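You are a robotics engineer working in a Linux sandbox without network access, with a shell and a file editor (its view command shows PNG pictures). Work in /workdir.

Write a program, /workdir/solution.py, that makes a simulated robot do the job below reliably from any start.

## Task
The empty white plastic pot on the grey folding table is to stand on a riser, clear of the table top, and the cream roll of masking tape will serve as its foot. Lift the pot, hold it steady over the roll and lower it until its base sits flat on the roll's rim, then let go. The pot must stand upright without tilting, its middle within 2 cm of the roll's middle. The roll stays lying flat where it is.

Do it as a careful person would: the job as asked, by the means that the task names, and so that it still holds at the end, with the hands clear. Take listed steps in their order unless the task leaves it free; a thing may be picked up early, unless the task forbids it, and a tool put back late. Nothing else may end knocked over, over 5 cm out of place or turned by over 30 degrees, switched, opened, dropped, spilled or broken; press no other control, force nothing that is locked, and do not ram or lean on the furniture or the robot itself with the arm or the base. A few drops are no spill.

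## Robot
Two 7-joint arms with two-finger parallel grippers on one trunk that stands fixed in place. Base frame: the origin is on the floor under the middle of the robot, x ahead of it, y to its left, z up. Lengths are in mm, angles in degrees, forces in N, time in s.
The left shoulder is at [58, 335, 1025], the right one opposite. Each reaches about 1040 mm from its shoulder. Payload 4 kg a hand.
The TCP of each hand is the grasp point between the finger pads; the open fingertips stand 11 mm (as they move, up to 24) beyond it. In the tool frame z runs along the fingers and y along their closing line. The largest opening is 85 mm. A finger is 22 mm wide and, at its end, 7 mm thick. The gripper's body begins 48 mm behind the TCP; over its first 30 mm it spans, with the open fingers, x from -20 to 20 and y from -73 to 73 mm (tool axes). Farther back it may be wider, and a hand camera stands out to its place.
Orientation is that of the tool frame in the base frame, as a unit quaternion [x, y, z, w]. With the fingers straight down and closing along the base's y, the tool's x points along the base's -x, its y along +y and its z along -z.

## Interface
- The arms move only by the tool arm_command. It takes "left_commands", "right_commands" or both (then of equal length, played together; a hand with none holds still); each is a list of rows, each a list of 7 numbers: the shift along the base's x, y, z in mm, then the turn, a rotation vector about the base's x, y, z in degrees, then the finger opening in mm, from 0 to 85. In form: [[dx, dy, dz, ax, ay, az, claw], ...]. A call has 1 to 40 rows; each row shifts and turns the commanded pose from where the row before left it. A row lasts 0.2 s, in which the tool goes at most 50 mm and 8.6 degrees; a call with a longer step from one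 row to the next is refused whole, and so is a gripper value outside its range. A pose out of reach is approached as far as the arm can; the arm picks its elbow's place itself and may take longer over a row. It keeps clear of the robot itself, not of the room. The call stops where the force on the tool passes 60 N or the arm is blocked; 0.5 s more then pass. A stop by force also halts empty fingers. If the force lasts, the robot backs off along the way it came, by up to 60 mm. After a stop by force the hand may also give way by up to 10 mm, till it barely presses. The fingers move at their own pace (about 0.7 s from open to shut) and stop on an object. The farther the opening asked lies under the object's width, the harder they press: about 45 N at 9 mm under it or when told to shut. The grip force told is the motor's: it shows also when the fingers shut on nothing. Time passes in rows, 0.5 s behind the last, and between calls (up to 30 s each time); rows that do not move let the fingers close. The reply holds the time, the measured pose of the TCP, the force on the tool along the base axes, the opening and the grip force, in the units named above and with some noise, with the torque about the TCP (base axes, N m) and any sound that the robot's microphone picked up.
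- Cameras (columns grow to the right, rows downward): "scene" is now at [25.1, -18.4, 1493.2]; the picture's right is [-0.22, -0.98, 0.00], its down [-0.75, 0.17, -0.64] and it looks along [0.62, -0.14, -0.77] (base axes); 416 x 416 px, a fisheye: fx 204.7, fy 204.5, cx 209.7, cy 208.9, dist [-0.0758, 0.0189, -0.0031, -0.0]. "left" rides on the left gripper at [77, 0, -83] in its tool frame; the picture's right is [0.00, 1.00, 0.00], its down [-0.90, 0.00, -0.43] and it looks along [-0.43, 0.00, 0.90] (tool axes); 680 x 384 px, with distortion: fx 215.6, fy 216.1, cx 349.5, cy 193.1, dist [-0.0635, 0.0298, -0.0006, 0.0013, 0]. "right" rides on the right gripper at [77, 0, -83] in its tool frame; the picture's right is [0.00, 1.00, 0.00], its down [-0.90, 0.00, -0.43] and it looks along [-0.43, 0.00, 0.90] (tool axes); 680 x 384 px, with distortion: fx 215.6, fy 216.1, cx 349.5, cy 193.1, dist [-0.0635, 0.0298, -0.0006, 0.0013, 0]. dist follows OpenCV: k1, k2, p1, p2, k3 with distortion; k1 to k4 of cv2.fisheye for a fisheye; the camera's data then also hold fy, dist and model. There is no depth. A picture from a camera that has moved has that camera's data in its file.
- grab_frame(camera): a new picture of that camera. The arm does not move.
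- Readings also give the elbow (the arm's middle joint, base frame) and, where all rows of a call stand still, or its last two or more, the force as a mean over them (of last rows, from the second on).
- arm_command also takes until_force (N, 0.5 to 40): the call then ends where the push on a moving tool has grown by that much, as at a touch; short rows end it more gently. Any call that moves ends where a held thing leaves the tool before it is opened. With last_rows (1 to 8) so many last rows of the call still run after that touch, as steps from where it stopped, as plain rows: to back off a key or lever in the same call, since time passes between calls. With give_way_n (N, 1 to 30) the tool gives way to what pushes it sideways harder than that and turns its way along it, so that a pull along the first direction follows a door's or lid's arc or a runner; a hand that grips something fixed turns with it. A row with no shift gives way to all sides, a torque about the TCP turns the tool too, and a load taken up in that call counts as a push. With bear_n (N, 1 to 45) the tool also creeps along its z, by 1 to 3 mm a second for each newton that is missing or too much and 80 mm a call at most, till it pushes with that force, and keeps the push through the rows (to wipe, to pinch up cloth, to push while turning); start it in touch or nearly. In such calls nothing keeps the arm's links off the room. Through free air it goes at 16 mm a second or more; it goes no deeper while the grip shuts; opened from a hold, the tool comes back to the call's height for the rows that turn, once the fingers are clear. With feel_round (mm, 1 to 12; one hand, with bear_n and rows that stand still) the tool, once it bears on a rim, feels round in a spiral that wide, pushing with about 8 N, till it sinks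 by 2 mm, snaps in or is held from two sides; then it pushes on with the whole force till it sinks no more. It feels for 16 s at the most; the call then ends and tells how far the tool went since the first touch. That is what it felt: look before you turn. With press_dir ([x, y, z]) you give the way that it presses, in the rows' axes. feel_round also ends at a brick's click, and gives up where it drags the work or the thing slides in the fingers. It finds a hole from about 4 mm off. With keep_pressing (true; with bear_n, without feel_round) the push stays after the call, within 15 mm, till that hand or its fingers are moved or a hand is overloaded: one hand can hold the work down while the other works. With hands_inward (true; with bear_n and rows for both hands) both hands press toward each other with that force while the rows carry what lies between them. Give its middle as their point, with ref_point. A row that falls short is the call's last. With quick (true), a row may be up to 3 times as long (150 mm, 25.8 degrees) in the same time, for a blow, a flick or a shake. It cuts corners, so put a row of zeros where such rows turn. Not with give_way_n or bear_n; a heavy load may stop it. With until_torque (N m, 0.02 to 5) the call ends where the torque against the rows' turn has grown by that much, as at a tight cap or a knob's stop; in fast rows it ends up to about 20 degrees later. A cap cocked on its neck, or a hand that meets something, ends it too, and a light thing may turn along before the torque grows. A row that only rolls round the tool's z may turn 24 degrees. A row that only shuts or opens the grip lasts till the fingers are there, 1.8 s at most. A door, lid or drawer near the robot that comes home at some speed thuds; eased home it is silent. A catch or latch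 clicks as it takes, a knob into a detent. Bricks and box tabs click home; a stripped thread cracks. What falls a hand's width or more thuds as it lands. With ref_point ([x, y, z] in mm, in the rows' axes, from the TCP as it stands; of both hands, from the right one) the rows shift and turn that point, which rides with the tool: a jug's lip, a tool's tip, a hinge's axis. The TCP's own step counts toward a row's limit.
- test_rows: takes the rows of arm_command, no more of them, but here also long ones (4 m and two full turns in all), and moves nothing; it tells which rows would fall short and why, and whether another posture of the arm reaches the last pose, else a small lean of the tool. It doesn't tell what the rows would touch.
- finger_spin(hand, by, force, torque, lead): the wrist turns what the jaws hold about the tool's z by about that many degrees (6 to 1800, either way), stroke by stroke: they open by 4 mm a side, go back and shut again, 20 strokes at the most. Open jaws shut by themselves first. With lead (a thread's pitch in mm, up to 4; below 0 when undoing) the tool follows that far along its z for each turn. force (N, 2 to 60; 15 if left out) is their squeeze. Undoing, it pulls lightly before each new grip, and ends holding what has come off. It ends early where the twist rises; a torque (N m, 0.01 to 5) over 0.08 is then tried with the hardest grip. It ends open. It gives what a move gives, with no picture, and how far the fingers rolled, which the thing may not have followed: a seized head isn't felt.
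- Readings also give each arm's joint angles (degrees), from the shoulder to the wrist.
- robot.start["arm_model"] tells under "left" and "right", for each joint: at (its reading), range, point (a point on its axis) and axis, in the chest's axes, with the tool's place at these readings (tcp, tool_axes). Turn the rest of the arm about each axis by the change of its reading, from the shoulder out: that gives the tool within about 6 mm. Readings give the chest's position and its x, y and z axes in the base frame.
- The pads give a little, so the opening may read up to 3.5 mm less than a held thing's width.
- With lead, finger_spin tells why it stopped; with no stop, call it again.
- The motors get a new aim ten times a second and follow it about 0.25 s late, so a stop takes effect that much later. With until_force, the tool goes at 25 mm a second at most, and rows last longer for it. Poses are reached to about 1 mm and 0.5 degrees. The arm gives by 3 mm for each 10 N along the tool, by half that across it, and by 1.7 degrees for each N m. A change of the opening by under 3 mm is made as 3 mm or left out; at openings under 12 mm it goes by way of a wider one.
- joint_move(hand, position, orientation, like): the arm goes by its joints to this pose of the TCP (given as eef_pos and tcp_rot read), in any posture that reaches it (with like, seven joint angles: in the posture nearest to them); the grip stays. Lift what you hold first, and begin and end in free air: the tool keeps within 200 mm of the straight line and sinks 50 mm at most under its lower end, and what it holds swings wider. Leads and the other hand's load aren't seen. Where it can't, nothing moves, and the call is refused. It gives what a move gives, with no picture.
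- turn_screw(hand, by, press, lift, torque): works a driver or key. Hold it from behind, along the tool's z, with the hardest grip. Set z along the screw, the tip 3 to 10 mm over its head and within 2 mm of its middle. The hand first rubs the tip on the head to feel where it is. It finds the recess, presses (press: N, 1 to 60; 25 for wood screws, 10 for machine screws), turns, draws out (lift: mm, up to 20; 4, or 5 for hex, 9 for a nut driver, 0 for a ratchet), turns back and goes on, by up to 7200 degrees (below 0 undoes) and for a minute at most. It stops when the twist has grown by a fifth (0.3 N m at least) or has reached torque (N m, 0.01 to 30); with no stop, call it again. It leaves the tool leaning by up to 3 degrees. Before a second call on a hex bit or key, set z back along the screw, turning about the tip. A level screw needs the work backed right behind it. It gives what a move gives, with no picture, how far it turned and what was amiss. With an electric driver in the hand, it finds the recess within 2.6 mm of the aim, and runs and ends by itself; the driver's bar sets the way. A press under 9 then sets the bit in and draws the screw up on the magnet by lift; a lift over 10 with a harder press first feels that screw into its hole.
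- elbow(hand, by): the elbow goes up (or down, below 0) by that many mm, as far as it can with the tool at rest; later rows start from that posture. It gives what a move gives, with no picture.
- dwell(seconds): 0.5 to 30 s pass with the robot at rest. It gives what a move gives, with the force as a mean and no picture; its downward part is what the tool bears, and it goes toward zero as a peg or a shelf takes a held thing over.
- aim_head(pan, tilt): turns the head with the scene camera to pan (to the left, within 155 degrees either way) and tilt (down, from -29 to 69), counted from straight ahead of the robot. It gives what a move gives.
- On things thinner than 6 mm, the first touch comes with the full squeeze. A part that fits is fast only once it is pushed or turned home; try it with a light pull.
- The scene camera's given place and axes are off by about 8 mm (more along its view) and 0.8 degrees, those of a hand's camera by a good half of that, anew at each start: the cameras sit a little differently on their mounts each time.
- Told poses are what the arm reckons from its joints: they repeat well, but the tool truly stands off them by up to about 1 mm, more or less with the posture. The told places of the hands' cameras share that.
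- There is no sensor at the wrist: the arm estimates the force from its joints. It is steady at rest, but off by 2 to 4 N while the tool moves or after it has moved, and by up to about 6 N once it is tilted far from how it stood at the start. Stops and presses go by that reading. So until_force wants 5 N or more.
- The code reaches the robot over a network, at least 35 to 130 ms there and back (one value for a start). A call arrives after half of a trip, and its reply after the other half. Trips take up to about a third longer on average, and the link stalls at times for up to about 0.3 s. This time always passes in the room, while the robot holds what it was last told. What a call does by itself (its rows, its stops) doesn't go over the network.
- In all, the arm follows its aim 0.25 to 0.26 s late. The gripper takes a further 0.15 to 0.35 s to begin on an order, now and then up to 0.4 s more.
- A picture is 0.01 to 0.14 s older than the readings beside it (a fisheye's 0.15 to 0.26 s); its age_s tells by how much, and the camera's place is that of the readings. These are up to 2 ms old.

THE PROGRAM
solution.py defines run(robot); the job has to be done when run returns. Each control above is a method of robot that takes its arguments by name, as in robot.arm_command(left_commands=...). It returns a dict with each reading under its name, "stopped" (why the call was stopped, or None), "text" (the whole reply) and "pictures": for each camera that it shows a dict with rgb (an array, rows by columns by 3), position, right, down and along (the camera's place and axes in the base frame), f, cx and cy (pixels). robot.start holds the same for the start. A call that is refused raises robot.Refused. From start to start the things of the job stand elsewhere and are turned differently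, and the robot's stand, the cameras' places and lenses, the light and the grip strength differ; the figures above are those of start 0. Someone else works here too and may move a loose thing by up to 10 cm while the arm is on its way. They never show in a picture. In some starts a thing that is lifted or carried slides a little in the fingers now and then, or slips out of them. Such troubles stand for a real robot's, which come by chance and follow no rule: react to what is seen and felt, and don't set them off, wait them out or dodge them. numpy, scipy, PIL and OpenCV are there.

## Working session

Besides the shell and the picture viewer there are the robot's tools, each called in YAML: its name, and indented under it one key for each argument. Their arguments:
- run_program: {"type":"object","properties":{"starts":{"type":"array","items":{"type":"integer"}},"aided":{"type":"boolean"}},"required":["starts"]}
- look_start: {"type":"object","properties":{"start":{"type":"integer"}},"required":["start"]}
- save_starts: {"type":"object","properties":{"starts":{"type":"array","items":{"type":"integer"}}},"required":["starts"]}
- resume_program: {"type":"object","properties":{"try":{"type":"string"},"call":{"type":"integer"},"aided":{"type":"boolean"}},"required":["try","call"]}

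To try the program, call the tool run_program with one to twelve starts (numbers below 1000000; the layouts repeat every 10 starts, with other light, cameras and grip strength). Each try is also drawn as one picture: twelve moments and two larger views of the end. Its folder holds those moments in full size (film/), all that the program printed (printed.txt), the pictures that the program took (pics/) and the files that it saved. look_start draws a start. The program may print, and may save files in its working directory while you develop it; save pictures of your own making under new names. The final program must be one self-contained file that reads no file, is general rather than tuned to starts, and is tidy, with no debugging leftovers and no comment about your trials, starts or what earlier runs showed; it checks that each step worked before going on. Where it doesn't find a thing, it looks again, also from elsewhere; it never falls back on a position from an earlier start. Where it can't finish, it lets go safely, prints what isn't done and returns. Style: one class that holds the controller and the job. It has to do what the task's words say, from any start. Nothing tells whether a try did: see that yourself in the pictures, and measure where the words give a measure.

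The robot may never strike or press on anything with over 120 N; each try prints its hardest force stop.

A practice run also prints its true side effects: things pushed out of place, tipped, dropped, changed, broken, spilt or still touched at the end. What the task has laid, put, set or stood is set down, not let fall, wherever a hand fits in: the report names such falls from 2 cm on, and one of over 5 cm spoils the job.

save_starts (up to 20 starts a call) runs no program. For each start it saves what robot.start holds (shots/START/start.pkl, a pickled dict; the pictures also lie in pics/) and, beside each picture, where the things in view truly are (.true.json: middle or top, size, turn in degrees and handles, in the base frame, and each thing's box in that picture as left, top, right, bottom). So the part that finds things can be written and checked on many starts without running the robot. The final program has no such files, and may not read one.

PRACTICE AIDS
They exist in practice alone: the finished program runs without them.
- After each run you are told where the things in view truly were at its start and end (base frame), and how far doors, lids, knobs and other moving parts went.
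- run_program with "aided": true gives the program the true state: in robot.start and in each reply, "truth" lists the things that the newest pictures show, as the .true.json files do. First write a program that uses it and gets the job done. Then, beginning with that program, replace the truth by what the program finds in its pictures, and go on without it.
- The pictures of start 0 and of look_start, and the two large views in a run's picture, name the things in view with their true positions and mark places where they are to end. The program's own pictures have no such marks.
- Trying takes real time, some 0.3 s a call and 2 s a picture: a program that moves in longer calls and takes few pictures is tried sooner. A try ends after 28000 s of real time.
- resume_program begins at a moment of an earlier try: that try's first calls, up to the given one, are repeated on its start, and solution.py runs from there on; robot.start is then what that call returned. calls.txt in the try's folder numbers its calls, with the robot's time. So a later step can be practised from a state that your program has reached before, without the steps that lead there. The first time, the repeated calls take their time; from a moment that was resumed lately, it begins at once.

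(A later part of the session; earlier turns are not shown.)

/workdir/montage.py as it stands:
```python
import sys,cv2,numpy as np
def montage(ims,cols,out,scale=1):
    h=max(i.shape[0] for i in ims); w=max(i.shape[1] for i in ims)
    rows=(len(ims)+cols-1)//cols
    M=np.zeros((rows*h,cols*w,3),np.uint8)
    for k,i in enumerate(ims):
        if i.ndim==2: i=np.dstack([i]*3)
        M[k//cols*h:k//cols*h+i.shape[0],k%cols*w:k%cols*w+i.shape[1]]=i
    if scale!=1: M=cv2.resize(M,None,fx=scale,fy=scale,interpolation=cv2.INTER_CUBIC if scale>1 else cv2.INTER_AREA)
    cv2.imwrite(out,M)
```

run_program:
  starts: [508,604,625,611,651]
  aided: true

```text
start 508: the program ran to its end; ended at 41 s after 25 calls; force stops 0; side effects: none; picture: runs/021_start508/film.png
truly, at the start (base frame, mm): mixing pot middle [728.0, 106.0, 790.0], turned 135.0 degrees; masking tape roll middle [598.0, -8.0, 759.0], turned -61.0 degrees; abrasive disc middle [484.0, -138.0, 766.0], turned 135.0 degrees; abrasive disc carton middle [467.0, -163.0, 750.0], turned -135.0 degrees; organizer latch middle [580.0, -227.0, 794.0], turned to -0.0 degrees (shut 0.0, open 70.0); wire nut middle [619.0, -322.0, 751.0], turned -177.0 degrees; corner bracket middle [675.0, -265.0, 759.0], turned 149.0 degrees; corner bracket middle [718.0, -223.0, 759.0], turned 164.0 degrees
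truly, at the end (base frame, mm): mixing pot middle [600.0, -8.0, 838.0], turned 152.0 degrees; masking tape roll middle [598.0, -8.0, 759.0], turned -61.0 degrees; organizer latch middle [580.0, -227.0, 794.0], turned to -0.0 degrees (shut 0.0, open 70.0); wire nut middle [619.0, -322.0, 751.0], turned -177.0 degrees; abrasive disc carton middle [467.0, -163.0, 750.0], turned -135.0 degrees; abrasive disc middle [484.0, -138.0, 766.0], turned 135.0 degrees; corner bracket middle [675.0, -265.0, 759.0], turned 149.0 degrees; organizer lid middle [751.0, -297.0, 799.0], turned to -0.0 degrees (shut 0.0, open 110.0); wire nut middle [689.0, -477.0, 751.0], turned -179.0 degrees; wire nut middle [732.0, -435.0, 751.0], turned 140.0 degrees; screw organizer middle [751.0, -298.0, 766.0], turned -135.0 degrees; corner bracket middle [718.0, -223.0, 759.0], turned 164.0 degrees; corner bracket middle [788.0, -378.0, 759.0], turned 142.0 degrees
truly, parts that move: organizer latch turns from 0 (shut) to 70 (open) degrees: -0 at the start, -0 to -0 on the way, -0 at the end; organizer lid turns from 0 (shut) to 110 (open) degrees: -0 at the start, -0 to -0 on the way, -0 at the end
before left [136.2, -44.7, 78.0, 85.3, 44.7, 101.7, 128.5] [465.3, 280.8, 1087.0]
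after [-39.3, 43.6, -97.3, 82.1, 44.3, 100.9, 129.8] [465.3, 280.9, 1087.2] None t: 15.4 left_eef_pos: [465.3, 280.9, 1087.2] left_tcp_rot: [0.002, 1.0, 0.002, 0.0] left_ft_force: [-1.9, 1.1, -1.8] left_ft_torque: [-0.12, -0.38, 0.06] left_width: 85.2 left_grip_force: 0.1 left_joint angles: [-39.3, 43.6, -97.3, 82.1, 44.3, 100.9, 129.8] left_elbow: [273.0, 521.1, 1334.0] right_e
Done: the pot stands on the roll, 0.7 mm off its middle.
left [-67.8, 80.2, -122.1, 93.1, 45.0, 84.0, 150.6] [-76.4, 60.3, -97.4, 92.2, 19.9, 71.0, 175.4]

start 604: the program ran to its end; ended at 33 s after 27 calls; force stops 0; side effects: none; picture: runs/021_start604/film.png
truly, at the start (base frame, mm): mixing pot middle [658.0, 35.0, 790.0], turned 135.0 degrees; masking tape roll middle [538.0, -84.0, 759.0], turned 144.0 degrees; organizer latch middle [510.0, -297.0, 794.0], turned to -0.0 degrees (shut 0.0, open 70.0); abrasive disc middle [414.0, -209.0, 766.0], turned 135.0 degrees; abrasive disc carton middle [396.0, -233.0, 750.0], turned -135.0 degrees; wire nut middle [548.0, -392.0, 751.0], turned -177.0 degrees; corner bracket middle [605.0, -336.0, 759.0], turned 149.0 degrees; organizer lid middle [681.0, -368.0, 799.0], turned to -0.0 degrees (shut 0.0, open 110.0); corner bracket middle [647.0, -293.0, 759.0], turned 164.0 degrees
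truly, at the end (base frame, mm): mixing pot middle [539.0, -83.0, 838.0], turned 137.0 degrees; masking tape roll middle [538.0, -84.0, 759.0], turned 144.0 degrees; organizer latch middle [510.0, -297.0, 794.0], turned to -0.0 degrees (shut 0.0, open 70.0); wire nut middle [548.0, -392.0, 751.0], turned -177.0 degrees; organizer lid middle [681.0, -368.0, 799.0], turned to -0.0 degrees (shut 0.0, open 110.0); abrasive disc middle [414.0, -209.0, 766.0], turned 135.0 degrees; corner bracket middle [605.0, -336.0, 759.0], turned 149.0 degrees; abrasive disc carton middle [396.0, -233.0, 750.0], turned -135.0 degrees; corner bracket middle [647.0, -293.0, 759.0], turned 164.0 degrees; screw organizer middle [680.0, -369.0, 766.0], turned -135.0 degrees; wire nut middle [661.0, -506.0, 751.0], turned 140.0 degrees; wire nut middle [619.0, -548.0, 751.0], turned -179.0 degrees; corner bracket middle [718.0, -449.0, 759.0], turned 142.0 degrees; corner bracket middle [760.0, -407.0, 759.0], turned -166.0 degrees; driver bit middle [746.0, -194.0, 742.0], turned 135.0 degrees
truly, parts that move: organizer latch turns from 0 (shut) to 70 (open) degrees: -0 at the start, -0 to -0 on the way, -0 at the end; organizer lid turns from 0 (shut) to 110 (open) degrees: -0 at the start, -0 to -0 on the way, -0 at the end
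Done: the pot stands on the roll, 0.8 mm off its middle.
left [-70.1, 75.4, -109.3, 88.3, 28.7, 82.4, 163.3] [106.9, -68.0, 71.0, 93.6, 33.7, 80.6, 159.0]

start 625: the program ran to its end; ended at 46 s after 33 calls; force stops 0; side effects: none; picture: runs/021_start625/film.png
truly, at the start (base frame, mm): mixing pot middle [693.0, 71.0, 790.0], turned 135.0 degrees; masking tape roll middle [546.0, 6.0, 759.0], turned 81.0 degrees; abrasive disc middle [449.0, -173.0, 766.0], turned 135.0 degrees; organizer latch middle [545.0, -262.0, 794.0], turned to -0.0 degrees (shut 0.0, open 70.0); abrasive disc carton middle [431.0, -198.0, 750.0], turned -135.0 degrees; wire nut middle [583.0, -357.0, 751.0], turned -177.0 degrees; corner bracket middle [640.0, -301.0, 759.0], turned 149.0 degrees; corner bracket middle [682.0, -258.0, 759.0], turned 164.0 degrees; organizer lid middle [716.0, -332.0, 799.0], turned to -0.0 degrees (shut 0.0, open 110.0)
truly, at the end (base frame, mm): mixing pot middle [546.0, 7.0, 838.0], turned 143.0 degrees; masking tape roll middle [546.0, 6.0, 759.0], turned 81.0 degrees; organizer latch middle [545.0, -262.0, 794.0], turned to -0.0 degrees (shut 0.0, open 70.0); wire nut middle [583.0, -357.0, 751.0], turned -177.0 degrees; abrasive disc middle [449.0, -173.0, 766.0], turned 135.0 degrees; abrasive disc carton middle [431.0, -198.0, 750.0], turned -135.0 degrees; organizer lid middle [716.0, -332.0, 799.0], turned to -0.0 degrees (shut 0.0, open 110.0); corner bracket middle [640.0, -301.0, 759.0], turned 149.0 degrees; corner bracket middle [682.0, -258.0, 759.0], turned 164.0 degrees; wire nut middle [654.0, -513.0, 751.0], turned -179.0 degrees; screw organizer middle [716.0, -334.0, 766.0], turned -135.0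 degrees; wire nut middle [696.0, -470.0, 751.0], turned 140.0 degrees; corner bracket middle [753.0, -414.0, 759.0], turned 142.0 degrees
truly, parts that move: organizer latch turns from 0 (shut) to 70 (open) degrees: -0 at the start, -0 to -0 on the way, -0 at the end; organizer lid turns from 0 (shut) to 110 (open) degrees: -0 at the start, -0 to -0 on the way, -0 at the end
before left [133.1, -40.1, 68.7, 93.2, 37.7, 101.0, 118.2] [390.0, 244.4, 1104.9]
after [-42.3, 39.6, -106.9, 90.2, 38.2, 100.4, 119.0] [389.9, 244.3, 1104.8] None t: 15.0 left_eef_pos: [389.9, 244.3, 1104.8] left_tcp_rot: [0.001, 1.0, -0.001, -0.001] left_ft_force: [0.4, -0.4, -1.0] left_ft_torque: [-0.07, 0.06, 0.22] left_width: 85.1 left_grip_force: 0.1 left_joint angles: [-42.3, 39.6, -106.9, 90.2, 38.2, 100.4, 119.0] left_elbow: [245.9, 517.1, 1352.9] rig
Done: the pot stands on the roll, 1.2 mm off its middle.
left [-63.5, 82.2, -123.5, 89.8, 45.5, 90.4, 147.3] [-73.5, 60.9, -95.1, 89.4, 18.2, 75.8, 175.2]

start 611: the program ran to its end; ended at 41 s after 27 calls; force stops 0; side effects: none; picture: runs/021_start611/film.png
truly, at the start (base frame, mm): mixing pot middle [693.0, 0.0, 790.0], turned 135.0 degrees; masking tape roll middle [583.0, -166.0, 759.0], turned 26.0 degrees; organizer latch middle [545.0, -333.0, 794.0], turned to -0.0 degrees (shut 0.0, open 70.0); wire nut middle [583.0, -428.0, 751.0], turned -177.0 degrees; abrasive disc middle [449.0, -244.0, 766.0], turned 135.0 degrees; organizer lid middle [716.0, -403.0, 799.0], turned to -0.0 degrees (shut 0.0, open 110.0); corner bracket middle [640.0, -371.0, 759.0], turned 149.0 degrees; abrasive disc carton middle [431.0, -269.0, 750.0], turned -135.0 degrees; corner bracket middle [682.0,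 -329.0, 759.0], turned 164.0 degrees; screw organizer middle [716.0, -404.0, 766.0], turned -135.0 degrees; wire nut middle [696.0, -541.0, 751.0], turned 140.0 degrees; corner bracket middle [753.0, -484.0, 759.0], turned 142.0 degrees; wire nut middle [654.0, -583.0, 751.0], turned -179.0 degrees; driver bit middle [781.0, -229.0, 742.0], turned 135.0 degrees; corner bracket middle [795.0, -442.0, 759.0], turned -166.0 degrees; driver bit middle [894.0, -343.0, 742.0], turned 135.0 degrees
truly, at the end (base frame, mm): mixing pot middle [583.0, -167.0, 838.0], turned 129.0 degrees; masking tape roll middle [583.0, -166.0, 759.0], turned 26.0 degrees; organizer latch middle [545.0, -333.0, 794.0], turned to -0.0 degrees (shut 0.0, open 70.0); abrasive disc middle [449.0, -244.0, 766.0], turned 135.0 degrees; abrasive disc carton middle [431.0, -269.0, 750.0], turned -135.0 degrees; corner bracket middle [640.0, -371.0, 759.0], turned 149.0 degrees; organizer lid middle [716.0, -403.0, 799.0], turned to -0.0 degrees (shut 0.0, open 110.0); corner bracket middle [682.0, -329.0, 759.0], turned 164.0 degrees; screw organizer middle [716.0, -404.0, 766.0], turned -135.0 degrees; wire nut middle [654.0, -583.0, 751.0], turned -179.0 degrees; corner bracket middle [753.0, -484.0, 759.0], turned 142.0 degrees; corner bracket middle [795.0, -442.0, 759.0], turned -166.0 degrees
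truly, parts that move: organizer latch turns from 0 (shut) to 70 (open) degrees: -0 at the start, -0 to -0 on the way, -0 at the end; organizer lid turns from 0 (shut) to 110 (open) degrees: -0 at the start, -0 to -0 on the way, -0 at the end
Done: the pot stands on the roll, 2.4 mm off its middle.
right [-73.8, 68.5, -99.7, 89.4, 17.7, 75.7, 175.2] [-76.7, 50.0, -91.7, 93.6, 20.5, 68.2, 175.5]

start 651: the program ran to its end; ended at 44 s after 32 calls; force stops 0; side effects: none; picture: runs/021_start651/film.png
truly, at the start (base frame, mm): mixing pot middle [693.0, 0.0, 790.0], turned 135.0 degrees; masking tape roll middle [583.0, -166.0, 759.0], turned 26.0 degrees; organizer latch middle [545.0, -333.0, 794.0], turned to -0.0 degrees (shut 0.0, open 70.0); wire nut middle [583.0, -428.0, 751.0], turned -177.0 degrees; abrasive disc middle [449.0, -244.0, 766.0], turned 135.0 degrees; organizer lid middle [716.0, -403.0, 799.0], turned to -0.0 degrees (shut 0.0, open 110.0); corner bracket middle [640.0, -371.0, 759.0], turned 149.0 degrees; abrasive disc carton middle [431.0, -269.0, 750.0], turned -135.0 degrees; corner bracket middle [682.0, -329.0, 759.0], turned 164.0 degrees; screw organizer middle [716.0, -404.0, 766.0], turned -135.0 degrees; wire nut middle [696.0, -541.0, 751.0], turned 140.0 degrees; corner bracket middle [753.0, -484.0, 759.0], turned 142.0 degrees; wire nut middle [654.0, -583.0, 751.0], turned -179.0 degrees; driver bit middle [781.0, -229.0, 742.0], turned 135.0 degrees; corner bracket middle [795.0, -442.0, 759.0], turned -166.0 degrees; driver bit middle [894.0, -343.0, 742.0], turned 135.0 degrees
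truly, at the end (base frame, mm): mixing pot middle [585.0, -166.0, 838.0], turned 130.0 degrees; masking tape roll middle [583.0, -166.0, 759.0], turned 26.0 degrees; organizer latch middle [545.0, -333.0, 794.0], turned to -0.0 degrees (shut 0.0, open 70.0); abrasive disc middle [449.0, -244.0, 766.0], turned 135.0 degrees; abrasive disc carton middle [431.0, -269.0, 750.0], turned -135.0 degrees; corner bracket middle [640.0, -371.0, 759.0], turned 149.0 degrees; organizer lid middle [716.0, -403.0, 799.0], turned to -0.0 degrees (shut 0.0, open 110.0); corner bracket middle [682.0, -329.0, 759.0], turned 164.0 degrees; screw organizer middle [716.0, -404.0, 766.0], turned -135.0 degrees; wire nut middle [654.0, -583.0, 751.0], turned -179.0 degrees; wire nut middle [696.0, -541.0, 751.0], turned 140.0 degrees; corner bracket middle [753.0, -484.0, 759.0], turned 142.0 degrees
truly, parts that move: organizer latch turns from 0 (shut) to 70 (open) degrees: -0 at the start, -0 to -0 on the way, -0 at the end; organizer lid turns from 0 (shut) to 110 (open) degrees: -0 at the start, -0 to -0 on the way, -0 at the end
Done: the pot stands on the roll, 0.8 mm off its middle.
right [-74.3, 68.3, -100.1, 89.5, 17.8, 75.6, 175.2] [-76.4, 50.0, -91.6, 93.7, 20.5, 68.2, 175.4]
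```

```bash
cd /workdir && cp main.py solution.py && diff sol_v2.py solution.py; awk 'length>120' solution.py | wc -l; python3 -m pyflakes solution.py 2>/dev/null; python3 -c "import ast;ast.parse(open('solution.py').read());print('ok')"; grep -n "truth\|open(\|pickle" solution.py
```

```text
413a414,425
>     def ease_shoulder(self, hand):
>         """If the arm's first joint is nearer its end than its middle, change to the shoulder's mirror posture."""
>         first, second, third, *rest = self.readings[f"{hand}_joint angles"]
>         if abs(first) <= 90:
>             return
>         mirrored = [float(first - np.copysign(180, first)), -second, float(third - np.copysign(180, third)), *rest]
>         try:
>             self.call("joint_move", hand=hand, position=self.readings[f"{hand}_eef_pos"],
>                       orientation=self.readings[f"{hand}_tcp_rot"], like=mirrored)
>         except self.robot.Refused:
>             print(f"The {hand} arm has to work on with its shoulder as it stands.")
> 
592a605
>                 self.ease_shoulder(hand)
0
ok
```

run_program:
  starts: [700,701,702,703,704,705,706,707,708,709,710,711]

```text
start 700: the program ran to its end; ended at 39 s after 32 calls; force stops 0; side effects: none; picture: runs/022_start700/film.png
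truly, at the start (base frame, mm): mixing pot middle [693.0, 71.0, 790.0], turned 135.0 degrees; masking tape roll middle [526.0, -23.0, 759.0], turned 83.0 degrees; abrasive disc middle [449.0, -173.0, 766.0], turned 135.0 degrees; organizer latch middle [545.0, -262.0, 794.0], turned to -0.0 degrees (shut 0.0, open 70.0); abrasive disc carton middle [431.0, -198.0, 750.0], turned -135.0 degrees; wire nut middle [583.0, -357.0, 751.0], turned -177.0 degrees; corner bracket middle [640.0, -301.0, 759.0], turned 149.0 degrees; corner bracket middle [682.0, -258.0, 759.0], turned 164.0 degrees; organizer lid middle [716.0, -332.0, 799.0], turned to -0.0 degrees (shut 0.0, open 110.0)
truly, at the end (base frame, mm): mixing pot middle [529.0, -23.0, 838.0], turned 127.0 degrees; masking tape roll middle [526.0, -23.0, 759.0], turned 83.0 degrees; organizer latch middle [545.0, -262.0, 794.0], turned to -0.0 degrees (shut 0.0, open 70.0); abrasive disc middle [449.0, -173.0, 766.0], turned 135.0 degrees; abrasive disc carton middle [431.0, -198.0, 750.0], turned -135.0 degrees; organizer lid middle [716.0, -332.0, 799.0], turned to -0.0 degrees (shut 0.0, open 110.0); corner bracket middle [640.0, -301.0, 759.0], turned 149.0 degrees; corner bracket middle [682.0, -258.0, 759.0], turned 164.0 degrees; screw organizer middle [716.0, -334.0, 766.0], turned -135.0 degrees; corner bracket middle [753.0, -414.0, 759.0], turned 142.0 degrees; driver bit middle [739.0, -201.0, 742.0], turned 135.0 degrees; corner bracket middle [795.0, -371.0, 759.0], turned -166.0 degrees
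truly, parts that move: organizer latch turns from 0 (shut) to 70 (open) degrees: -0 at the start, -0 to -0 on the way, -0 at the end; organizer lid turns from 0 (shut) to 110 (open) degrees: -0 at the start, -0 to -0 on the way, -0 at the end
Done: the pot stands on the roll, 1.4 mm off its middle.

start 701: the program ran to its end; ended at 30 s after 24 calls; force stops 0; side effects: none; picture: runs/022_start701/film.png
truly, at the start (base frame, mm): mixing pot middle [693.0, 0.0, 790.0], turned 135.0 degrees; masking tape roll middle [583.0, -166.0, 759.0], turned 26.0 degrees; abrasive disc middle [449.0, -244.0, 766.0], turned 135.0 degrees; abrasive disc carton middle [431.0, -269.0, 750.0], turned -135.0 degrees; organizer latch middle [545.0, -333.0, 794.0], turned to -0.0 degrees (shut 0.0, open 70.0); wire nut middle [583.0, -428.0, 751.0], turned -177.0 degrees; corner bracket middle [640.0, -371.0, 759.0], turned 149.0 degrees
truly, at the end (base frame, mm): mixing pot middle [583.0, -164.0, 838.0], turned 131.0 degrees; masking tape roll middle [583.0, -166.0, 759.0], turned 26.0 degrees; organizer latch middle [545.0, -333.0, 794.0], turned to -0.0 degrees (shut 0.0, open 70.0); abrasive disc middle [449.0, -244.0, 766.0], turned 135.0 degrees; abrasive disc carton middle [431.0, -269.0, 750.0], turned -135.0 degrees; corner bracket middle [640.0, -371.0, 759.0], turned 149.0 degrees; organizer lid middle [716.0, -403.0, 799.0], turned to -0.0 degrees (shut 0.0, open 110.0); corner bracket middle [682.0, -329.0, 759.0], turned 164.0 degrees; screw organizer middle [716.0, -404.0, 766.0], turned -135.0 degrees; corner bracket middle [753.0, -484.0, 759.0], turned 142.0 degrees
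truly, parts that move: organizer latch turns from 0 (shut) to 70 (open) degrees: -0 at the start, -0 to -0 on the way, -0 at the end; organizer lid turns from 0 (shut) to 110 (open) degrees: -0 at the start, -0 to -0 on the way, -0 at the end
Done: the pot stands on the roll, 3.0 mm off its middle.

start 702: the program ran to its end; ended at 32 s after 24 calls; force stops 0; side effects: none; picture: runs/022_start702/film.png
truly, at the start (base frame, mm): mixing pot middle [658.0, 106.0, 790.0], turned 135.0 degrees; masking tape roll middle [549.0, -25.0, 759.0], turned 114.0 degrees; organizer latch middle [510.0, -227.0, 794.0], turned to -0.0 degrees (shut 0.0, open 70.0); abrasive disc middle [414.0, -138.0, 766.0], turned 135.0 degrees; abrasive disc carton middle [396.0, -163.0, 750.0], turned -135.0 degrees; wire nut middle [548.0, -322.0, 751.0], turned -177.0 degrees; corner bracket middle [605.0, -265.0, 759.0], turned 149.0 degrees; organizer lid middle [681.0, -297.0, 799.0], turned to -0.0 degrees (shut 0.0, open 110.0); corner bracket middle [647.0, -223.0, 759.0], turned 164.0 degrees; screw organizer middle [680.0, -298.0, 766.0], turned -135.0 degrees
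truly, at the end (base frame, mm): mixing pot middle [550.0, -26.0, 838.0], turned 130.0 degrees; masking tape roll middle [549.0, -25.0, 759.0], turned 114.0 degrees; organizer latch middle [510.0, -227.0, 794.0], turned to -0.0 degrees (shut 0.0, open 70.0); wire nut middle [548.0, -322.0, 751.0], turned -177.0 degrees; organizer lid middle [681.0, -297.0, 799.0], turned to -0.0 degrees (shut 0.0, open 110.0); corner bracket middle [605.0, -265.0, 759.0], turned 149.0 degrees; wire nut middle [619.0, -477.0, 751.0], turned -179.0 degrees; abrasive disc middle [414.0, -138.0, 766.0], turned 135.0 degrees; abrasive disc carton middle [396.0, -163.0, 750.0], turned -135.0 degrees; screw organizer middle [680.0, -298.0, 766.0], turned -135.0 degrees; corner bracket middle [647.0, -223.0, 759.0], turned 164.0 degrees; corner bracket middle [718.0, -378.0, 759.0], turned 142.0 degrees; corner bracket middle [760.0, -336.0, 759.0], turned -166.0 degrees
truly, parts that move: organizer latch turns from 0 (shut) to 70 (open) degrees: -0 at the start, -0 to -0 on the way, -0 at the end; organizer lid turns from 0 (shut) to 110 (open) degrees: -0 at the start, -0 to -0 on the way, -0 at the end
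Done: the pot stands on the roll, 1.3 mm off its middle.

start 703: the program ran to its end; ended at 35 s after 30 calls; force stops 0; side effects: none; picture: runs/022_start703/film.png
truly, at the start (base frame, mm): mixing pot middle [693.0, 71.0, 790.0], turned 135.0 degrees; masking tape roll middle [585.0, -47.0, 759.0], turned -41.0 degrees; abrasive disc middle [449.0, -173.0, 766.0], turned 135.0 degrees; organizer latch middle [545.0, -262.0, 794.0], turned to -0.0 degrees (shut 0.0, open 70.0); abrasive disc carton middle [431.0, -198.0, 750.0], turned -135.0 degrees; wire nut middle [583.0, -357.0, 751.0], turned -177.0 degrees; corner bracket middle [640.0, -301.0, 759.0], turned 149.0 degrees; corner bracket middle [682.0, -258.0, 759.0], turned 164.0 degrees; organizer lid middle [716.0, -332.0, 799.0], turned to -0.0 degrees (shut 0.0, open 110.0)
truly, at the end (base frame, mm): mixing pot middle [586.0, -49.0, 838.0], turned 122.0 degrees; masking tape roll middle [585.0, -47.0, 759.0], turned -41.0 degrees; organizer latch middle [545.0, -262.0, 794.0], turned to -0.0 degrees (shut 0.0, open 70.0); wire nut middle [583.0, -357.0, 751.0], turned -177.0 degrees; abrasive disc middle [449.0, -173.0, 766.0], turned 135.0 degrees; abrasive disc carton middle [431.0, -198.0, 750.0], turned -135.0 degrees; organizer lid middle [716.0, -332.0, 799.0], turned to -0.0 degrees (shut 0.0, open 110.0); corner bracket middle [640.0, -301.0, 759.0], turned 149.0 degrees; wire nut middle [654.0, -513.0, 751.0], turned -179.0 degrees; corner bracket middle [682.0, -258.0, 759.0], turned 164.0 degrees; screw organizer middle [716.0, -334.0, 766.0], turned -135.0 degrees; corner bracket middle [753.0, -414.0, 759.0], turned 142.0 degrees; corner bracket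 middle [795.0, -371.0, 759.0], turned -166.0 degrees
truly, parts that move: organizer latch turns from 0 (shut) to 70 (open) degrees: -0 at the start, -0 to -0 on the way, -0 at the end; organizer lid turns from 0 (shut) to 110 (open) degrees: -0 at the start, -0 to -0 on the way, -0 at the end
Done: the pot stands on the roll, 1.7 mm off its middle.

start 704: the program ran to its end; ended at 31 s after 24 calls; force stops 0; side effects: none; picture: runs/022_start704/film.png
truly, at the start (base frame, mm): mixing pot middle [658.0, 35.0, 790.0], turned 135.0 degrees; masking tape roll middle [538.0, -84.0, 759.0], turned 144.0 degrees; organizer latch middle [510.0, -297.0, 794.0], turned to -0.0 degrees (shut 0.0, open 70.0); abrasive disc middle [414.0, -209.0, 766.0], turned 135.0 degrees; abrasive disc carton middle [396.0, -233.0, 750.0], turned -135.0 degrees; corner bracket middle [605.0, -336.0, 759.0], turned 149.0 degrees; corner bracket middle [647.0, -293.0, 759.0], turned 164.0 degrees; organizer lid middle [681.0, -368.0, 799.0], turned to -0.0 degrees (shut 0.0, open 110.0); wire nut middle [548.0, -392.0, 751.0], turned -177.0 degrees; screw organizer middle [680.0, -369.0, 766.0], turned -135.0 degrees; driver bit middle [746.0, -194.0, 742.0], turned 135.0 degrees; corner bracket middle [718.0, -449.0, 759.0], turned 142.0 degrees; wire nut middle [661.0, -506.0, 751.0], turned 140.0 degrees
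truly, at the end (base frame, mm): mixing pot middle [538.0, -84.0, 838.0], turned 141.0 degrees; masking tape roll middle [538.0, -84.0, 759.0], turned 144.0 degrees; organizer latch middle [510.0, -297.0, 794.0], turned to -0.0 degrees (shut 0.0, open 70.0); wire nut middle [548.0, -392.0, 751.0], turned -177.0 degrees; organizer lid middle [681.0, -368.0, 799.0], turned to -0.0 degrees (shut 0.0, open 110.0); abrasive disc middle [414.0, -209.0, 766.0], turned 135.0 degrees; corner bracket middle [605.0, -336.0, 759.0], turned 149.0 degrees; abrasive disc carton middle [396.0, -233.0, 750.0], turned -135.0 degrees; corner bracket middle [647.0, -293.0, 759.0], turned 164.0 degrees; screw organizer middle [680.0, -369.0, 766.0], turned -135.0 degrees; wire nut middle [619.0, -548.0, 751.0], turned -179.0 degrees; corner bracket middle [718.0, -449.0, 759.0], turned 142.0 degrees; corner bracket middle [760.0, -407.0, 759.0], turned -166.0 degrees; driver bit middle [746.0, -194.0, 742.0], turned 135.0 degrees
truly, parts that move: organizer latch turns from 0 (shut) to 70 (open) degrees: -0 at the start, -0 to -0 on the way, -0 at the end; organizer lid turns from 0 (shut) to 110 (open) degrees: -0 at the start, -0 to -0 on the way, -0 at the end
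Done: the pot stands on the roll, 1.7 mm off its middle.

start 705: the program ran to its end; ended at 33 s after 24 calls; force stops 0; side effects: none; picture: runs/022_start705/film.png
truly, at the start (base frame, mm): mixing pot middle [693.0, 71.0, 790.0], turned 135.0 degrees; masking tape roll middle [546.0, 6.0, 759.0], turned 81.0 degrees; organizer latch middle [545.0, -262.0, 794.0], turned to -0.0 degrees (shut 0.0, open 70.0); abrasive disc middle [449.0, -173.0, 766.0], turned 135.0 degrees; abrasive disc carton middle [431.0, -198.0, 750.0], turned -135.0 degrees; corner bracket middle [682.0, -258.0, 759.0], turned 164.0 degrees; corner bracket middle [640.0, -301.0, 759.0], turned 149.0 degrees; wire nut middle [583.0, -357.0, 751.0], turned -177.0 degrees; organizer lid middle [716.0, -332.0, 799.0], turned to -0.0 degrees (shut 0.0, open 110.0); driver bit middle [739.0, -201.0, 742.0], turned 135.0 degrees; driver bit middle [781.0, -159.0, 742.0], turned 135.0 degrees; screw organizer middle [716.0, -334.0, 766.0], turned -135.0 degrees; corner bracket middle [753.0, -414.0, 759.0], turned 142.0 degrees
truly, at the end (base frame, mm): mixing pot middle [546.0, 8.0, 838.0], turned 132.0 degrees; masking tape roll middle [546.0, 6.0, 759.0], turned 81.0 degrees; organizer latch middle [545.0, -262.0, 794.0], turned to -0.0 degrees (shut 0.0, open 70.0); wire nut middle [583.0, -357.0, 751.0], turned -177.0 degrees; abrasive disc middle [449.0, -173.0, 766.0], turned 135.0 degrees; abrasive disc carton middle [431.0, -198.0, 750.0], turned -135.0 degrees; organizer lid middle [716.0, -332.0, 799.0], turned to -0.0 degrees (shut 0.0, open 110.0); corner bracket middle [640.0, -301.0, 759.0], turned 149.0 degrees; corner bracket middle [682.0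, -258.0, 759.0], turned 164.0 degrees; wire nut middle [654.0, -513.0, 751.0], turned -179.0 degrees; screw organizer middle [716.0, -334.0, 766.0], turned -135.0 degrees; corner bracket middle [753.0, -414.0, 759.0], turned 142.0 degrees
truly, parts that move: organizer latch turns from 0 (shut) to 70 (open) degrees: -0 at the start, -0 to -0 on the way, -0 at the end; organizer lid turns from 0 (shut) to 110 (open) degrees: -0 at the start, -0 to -0 on the way, -0 at the end
Done: the pot stands on the roll, 2.8 mm off its middle.

start 706: the program ran to its end; ended at 38 s after 33 calls; force stops 0; side effects: none; picture: runs/022_start706/film.png
truly, at the start (base frame, mm): mixing pot middle [728.0, 35.0, 790.0], turned 135.0 degrees; masking tape roll middle [599.0, -103.0, 759.0], turned -81.0 degrees; abrasive disc middle [484.0, -209.0, 766.0], turned 135.0 degrees; organizer latch middle [580.0, -297.0, 794.0], turned to -0.0 degrees (shut 0.0, open 70.0); abrasive disc carton middle [467.0, -233.0, 750.0], turned -135.0 degrees; wire nut middle [619.0, -392.0, 751.0], turned -177.0 degrees; corner bracket middle [675.0, -336.0, 759.0], turned 149.0 degrees; corner bracket middle [718.0, -293.0, 759.0], turned 164.0 degrees; organizer lid middle [751.0, -368.0, 799.0], turned to -0.0 degrees (shut 0.0, open 110.0); driver bit middle [774.0, -237.0, 742.0], turned 135.0 degrees; screw organizer middle [751.0, -369.0, 766.0], turned -135.0 degrees; driver bit middle [816.0, -194.0, 742.0], turned 135.0 degrees
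truly, at the end (base frame, mm): mixing pot middle [600.0, -100.0, 838.0], turned 128.0 degrees; masking tape roll middle [599.0, -103.0, 759.0], turned -81.0 degrees; organizer latch middle [580.0, -297.0, 794.0], turned to -0.0 degrees (shut 0.0, open 70.0); abrasive disc middle [484.0, -209.0, 766.0], turned 135.0 degrees; abrasive disc carton middle [467.0, -233.0, 750.0], turned -135.0 degrees; wire nut middle [619.0, -392.0, 751.0], turned -177.0 degrees; corner bracket middle [675.0, -336.0, 759.0], turned 149.0 degrees; organizer lid middle [751.0, -368.0, 799.0], turned to -0.0 degrees (shut 0.0, open 110.0); corner bracket middle [718.0, -293.0, 759.0], turned 164.0 degrees; screw organizer middle [751.0, -369.0, 766.0], turned -135.0 degrees; corner bracket middle [788.0, -449.0, 759.0], turned 142.0 degrees; driver bit middle [774.0, -237.0, 742.0], turned 135.0 degrees
truly, parts that move: organizer latch turns from 0 (shut) to 70 (open) degrees: -0 at the start, -0 to -0 on the way, -0 at the end; organizer lid turns from 0 (shut) to 110 (open) degrees: -0 at the start, -0 to -0 on the way, -0 at the end
Done: the pot stands on the roll, 0.4 mm off its middle.

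start 707: the program ran to its end; ended at 33 s after 28 calls; force stops 0; side effects: none; picture: runs/022_start707/film.png
truly, at the start (base frame, mm): mixing pot middle [693.0, 71.0, 790.0], turned 135.0 degrees; masking tape roll middle [528.0, -26.0, 759.0], turned -179.0 degrees; abrasive disc middle [449.0, -173.0, 766.0], turned 135.0 degrees; organizer latch middle [545.0, -262.0, 794.0], turned to -0.0 degrees (shut 0.0, open 70.0); abrasive disc carton middle [431.0, -198.0, 750.0], turned -135.0 degrees; wire nut middle [583.0, -357.0, 751.0], turned -177.0 degrees; corner bracket middle [640.0, -301.0, 759.0], turned 149.0 degrees; organizer lid middle [716.0, -332.0, 799.0], turned to -0.0 degrees (shut 0.0, open 110.0); corner bracket middle [682.0, -258.0, 759.0], turned 164.0 degrees
truly, at the end (base frame, mm): mixing pot middle [528.0, -26.0, 838.0], turned 122.0 degrees; masking tape roll middle [528.0, -26.0, 759.0], turned -179.0 degrees; organizer latch middle [545.0, -262.0, 794.0], turned to -0.0 degrees (shut 0.0, open 70.0); wire nut middle [583.0, -357.0, 751.0], turned -177.0 degrees; abrasive disc middle [449.0, -173.0, 766.0], turned 135.0 degrees; abrasive disc carton middle [431.0, -198.0, 750.0], turned -135.0 degrees; organizer lid middle [716.0, -332.0, 799.0], turned to -0.0 degrees (shut 0.0, open 110.0); corner bracket middle [640.0, -301.0, 759.0], turned 149.0 degrees; wire nut middle [654.0, -513.0, 751.0], turned -179.0 degrees; corner bracket middle [682.0, -258.0, 759.0], turned 164.0 degrees; screw organizer middle [716.0, -334.0, 766.0], turned -135.0 degrees; wire nut middle [696.0, -470.0, 751.0], turned 140.0 degrees; corner bracket middle [753.0, -414.0, 759.0], turned 142.0 degrees
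truly, parts that move: organizer latch turns from 0 (shut) to 70 (open) degrees: -0 at the start, -0 to -0 on the way, -0 at the end; organizer lid turns from 0 (shut) to 110 (open) degrees: -0 at the start, -0 to -0 on the way, -0 at the end
Done: the pot stands on the roll, 1.3 mm off its middle.

start 708: the program ran to its end; ended at 34 s after 24 calls; force stops 0; side effects: none; picture: runs/022_start708/film.png
truly, at the start (base frame, mm): mixing pot middle [728.0, 106.0, 790.0], turned 135.0 degrees; masking tape roll middle [598.0, -8.0, 759.0], turned -61.0 degrees; abrasive disc middle [484.0, -138.0, 766.0], turned 135.0 degrees; organizer latch middle [580.0, -227.0, 794.0], turned to -0.0 degrees (shut 0.0, open 70.0); abrasive disc carton middle [467.0, -163.0, 750.0], turned -135.0 degrees; wire nut middle [619.0, -322.0, 751.0], turned -177.0 degrees; corner bracket middle [675.0, -265.0, 759.0], turned 149.0 degrees; organizer lid middle [751.0, -297.0, 799.0], turned to -0.0 degrees (shut 0.0, open 110.0)
truly, at the end (base frame, mm): mixing pot middle [600.0, -7.0, 838.0], turned 150.0 degrees; masking tape roll middle [598.0, -8.0, 759.0], turned -61.0 degrees; organizer latch middle [580.0, -227.0, 794.0], turned to -0.0 degrees (shut 0.0, open 70.0); wire nut middle [619.0, -322.0, 751.0], turned -177.0 degrees; abrasive disc carton middle [467.0, -163.0, 750.0], turned -135.0 degrees; abrasive disc middle [484.0, -138.0, 766.0], turned 135.0 degrees; corner bracket middle [675.0, -265.0, 759.0], turned 149.0 degrees; organizer lid middle [751.0, -297.0, 799.0], turned to -0.0 degrees (shut 0.0, open 110.0); wire nut middle [689.0, -477.0, 751.0], turned -179.0 degrees; wire nut middle [732.0, -435.0, 751.0], turned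 140.0 degrees; screw organizer middle [751.0, -298.0, 766.0], turned -135.0 degrees; corner bracket middle [718.0, -223.0, 759.0], turned 164.0 degrees; corner bracket middle [788.0, -378.0, 759.0], turned 142.0 degrees
truly, parts that move: organizer latch turns from 0 (shut) to 70 (open) degrees: -0 at the start, -0 to -0 on the way, -0 at the end; organizer lid turns from 0 (shut) to 110 (open) degrees: -0 at the start, -0 to -0 on the way, -0 at the end
Done: the pot stands on the roll, 0.6 mm off its middle.

start 709: the program ran to its end; ended at 32 s after 24 calls; force stops 0; side effects: none; picture: runs/022_start709/film.png
truly, at the start (base frame, mm): mixing pot middle [728.0, 35.0, 790.0], turned 135.0 degrees; masking tape roll middle [619.0, -101.0, 759.0], turned 47.0 degrees; organizer latch middle [580.0, -297.0, 794.0], turned to -0.0 degrees (shut 0.0, open 70.0); abrasive disc middle [484.0, -209.0, 766.0], turned 135.0 degrees; abrasive disc carton middle [467.0, -233.0, 750.0], turned -135.0 degrees; wire nut middle [619.0, -392.0, 751.0], turned -177.0 degrees; corner bracket middle [675.0, -336.0, 759.0], turned 149.0 degrees; organizer lid middle [751.0, -368.0, 799.0], turned to -0.0 degrees (shut 0.0, open 110.0); corner bracket middle [718.0, -293.0, 759.0], turned 164.0 degrees; screw organizer middle [751.0, -369.0, 766.0], turned -135.0 degrees
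truly, at the end (base frame, mm): mixing pot middle [619.0, -101.0, 838.0], turned 128.0 degrees; masking tape roll middle [619.0, -101.0, 759.0], turned 47.0 degrees; organizer latch middle [580.0, -297.0, 794.0], turned to -0.0 degrees (shut 0.0, open 70.0); abrasive disc middle [484.0, -209.0, 766.0], turned 135.0 degrees; abrasive disc carton middle [467.0, -233.0, 750.0], turned -135.0 degrees; corner bracket middle [675.0, -336.0, 759.0], turned 149.0 degrees; organizer lid middle [751.0, -368.0, 799.0], turned to -0.0 degrees (shut 0.0, open 110.0); corner bracket middle [718.0, -293.0, 759.0], turned 164.0 degrees; screw organizer middle [751.0, -369.0, 766.0], turned -135.0 degrees; corner bracket middle [788.0, -449.0, 759.0], turned 142.0 degrees
truly, parts that move: organizer latch turns from 0 (shut) to 70 (open) degrees: -0 at the start, -0 to -0 on the way, -0 at the end; organizer lid turns from 0 (shut) to 110 (open) degrees: -0 at the start, -0 to -0 on the way, -0 at the end
Done: the pot stands on the roll, 1.0 mm off its middle.

start 710: the program ran to its end; ended at 32 s after 24 calls; force stops 0; side effects: none; picture: runs/022_start710/film.png
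truly, at the start (base frame, mm): mixing pot middle [693.0, 71.0, 790.0], turned 135.0 degrees; masking tape roll middle [526.0, -23.0, 759.0], turned 83.0 degrees; organizer latch middle [545.0, -262.0, 794.0], turned to -0.0 degrees (shut 0.0, open 70.0); abrasive disc middle [449.0, -173.0, 766.0], turned 135.0 degrees; abrasive disc carton middle [431.0, -198.0, 750.0], turned -135.0 degrees; corner bracket middle [640.0, -301.0, 759.0], turned 149.0 degrees; corner bracket middle [682.0, -258.0, 759.0], turned 164.0 degrees; organizer lid middle [716.0, -332.0, 799.0], turned to -0.0 degrees (shut 0.0, open 110.0); wire nut middle [583.0, -357.0, 751.0], turned -177.0 degrees; driver bit middle [739.0, -201.0, 742.0], turned 135.0 degrees; screw organizer middle [716.0, -334.0, 766.0], turned -135.0 degrees; driver bit middle [781.0, -159.0, 742.0], turned 135.0 degrees
truly, at the end (base frame, mm): mixing pot middle [527.0, -22.0, 838.0], turned 133.0 degrees; masking tape roll middle [526.0, -23.0, 759.0], turned 83.0 degrees; organizer latch middle [545.0, -262.0, 794.0], turned to -0.0 degrees (shut 0.0, open 70.0); wire nut middle [583.0, -357.0, 751.0], turned -177.0 degrees; abrasive disc middle [449.0, -173.0, 766.0], turned 135.0 degrees; abrasive disc carton middle [431.0, -198.0, 750.0], turned -135.0 degrees; organizer lid middle [716.0, -332.0, 799.0], turned to -0.0 degrees (shut 0.0, open 110.0); corner bracket middle [640.0, -301.0, 759.0], turned 149.0 degrees; wire nut middle [654.0, -513.0, 751.0], turned -179.0 degrees; corner bracket middle [682.0, -258.0, 759.0], turned 164.0 degrees; screw organizer middle [716.0, -334.0, 766.0], turned -135.0 degrees; wire nut middle [696.0, -470.0, 751.0], turned 140.0 degrees; corner bracket middle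 [753.0, -414.0, 759.0], turned 142.0 degrees
truly, parts that move: organizer latch turns from 0 (shut) to 70 (open) degrees: -0 at the start, -0 to -0 on the way, -0 at the end; organizer lid turns from 0 (shut) to 110 (open) degrees: -0 at the start, -0 to -0 on the way, -0 at the end
Done: the pot stands on the roll, 1.1 mm off its middle.

start 711: the program ran to its end; ended at 32 s after 24 calls; force stops 0; side effects: none; picture: runs/022_start711/film.png
truly, at the start (base frame, mm): mixing pot middle [693.0, 0.0, 790.0], turned 135.0 degrees; masking tape roll middle [583.0, -166.0, 759.0], turned 26.0 degrees; organizer latch middle [545.0, -333.0, 794.0], turned to -0.0 degrees (shut 0.0, open 70.0); abrasive disc middle [449.0, -244.0, 766.0], turned 135.0 degrees; abrasive disc carton middle [431.0, -269.0, 750.0], turned -135.0 degrees; wire nut middle [583.0, -428.0, 751.0], turned -177.0 degrees; corner bracket middle [640.0, -371.0, 759.0], turned 149.0 degrees; organizer lid middle [716.0, -403.0, 799.0], turned to -0.0 degrees (shut 0.0, open 110.0); corner bracket middle [682.0, -329.0, 759.0], turned 164.0 degrees; screw organizer middle [716.0, -404.0, 766.0], turned -135.0 degrees
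truly, at the end (base frame, mm): mixing pot middle [586.0, -166.0, 838.0], turned 145.0 degrees; masking tape roll middle [583.0, -166.0, 759.0], turned 26.0 degrees; organizer latch middle [545.0, -333.0, 794.0], turned to -0.0 degrees (shut 0.0, open 70.0); abrasive disc middle [449.0, -244.0, 766.0], turned 135.0 degrees; wire nut middle [583.0, -428.0, 751.0], turned -177.0 degrees; abrasive disc carton middle [431.0, -269.0, 750.0], turned -135.0 degrees; corner bracket middle [640.0, -371.0, 759.0], turned 149.0 degrees; organizer lid middle [716.0, -403.0, 799.0], turned to -0.0 degrees (shut 0.0, open 110.0); corner bracket middle [682.0, -329.0, 759.0], turned 164.0 degrees; screw organizer middle [716.0, -404.0, 766.0], turned -135.0 degrees; wire nut middle [696.0, -541.0, 751.0], turned 140.0 degrees; driver bit middle [739.0, -272.0, 742.0], turned 135.0 degrees; corner bracket middle [753.0, -484.0, 759.0], turned 142.0 degrees; corner bracket middle [795.0, -442.0, 759.0], turned -166.0 degrees
truly, parts that move: organizer latch turns from 0 (shut) to 70 (open) degrees: -0 at the start, -0 to -0 on the way, -0 at the end; organizer lid turns from 0 (shut) to 110 (open) degrees: -0 at the start, -0 to -0 on the way, -0 at the end
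Done: the pot stands on the roll, 0.6 mm off its middle.
```

```bash
cd /workdir && cmp main.py solution.py && cmp solution.py runs/022_start711/solution.py && echo "final file is the one that ran" && python3 -c "
import cv2,glob
from montage import montage
ims=[]
for s in range(700,712):
    im=cv2.imread(sorted(glob.glob(f'runs/022_start{s}/film/*.png'))[-1])
    h,w=im.shape[:2]
    im=cv2.resize(im[int(h*.25):int(h*.75),int(w*.25):int(w*.75)],(320,320),interpolation=cv2.INTER_CUBIC)
    cv2.putText(im,str(s),(6,22),0,0.7,(0,255,255),2); ims.append(im)
montage(ims,4,'ends700.png')
"
```

```text
final file is the one that ran
```

View /workdir/ends700.png

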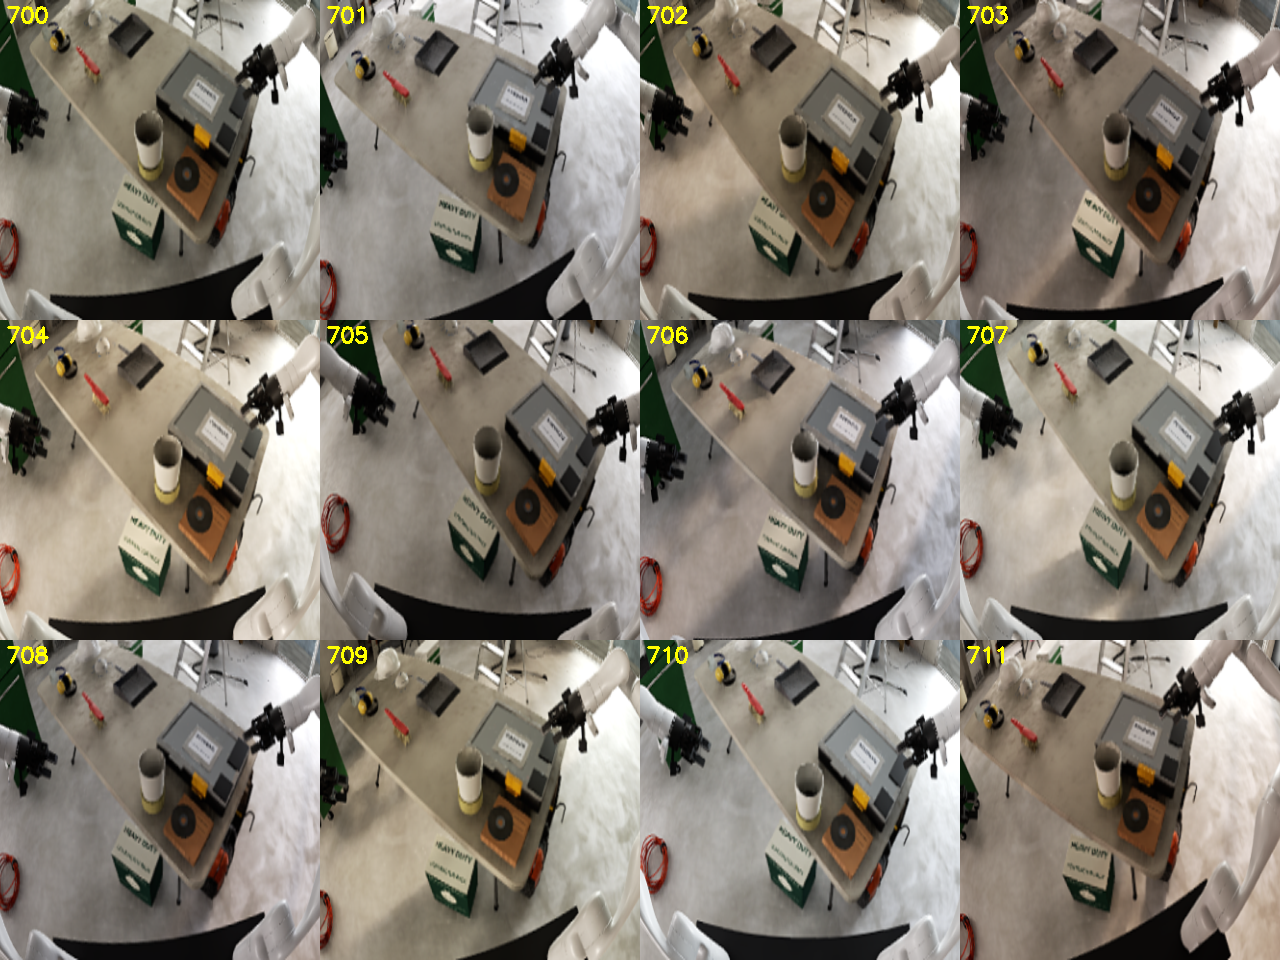

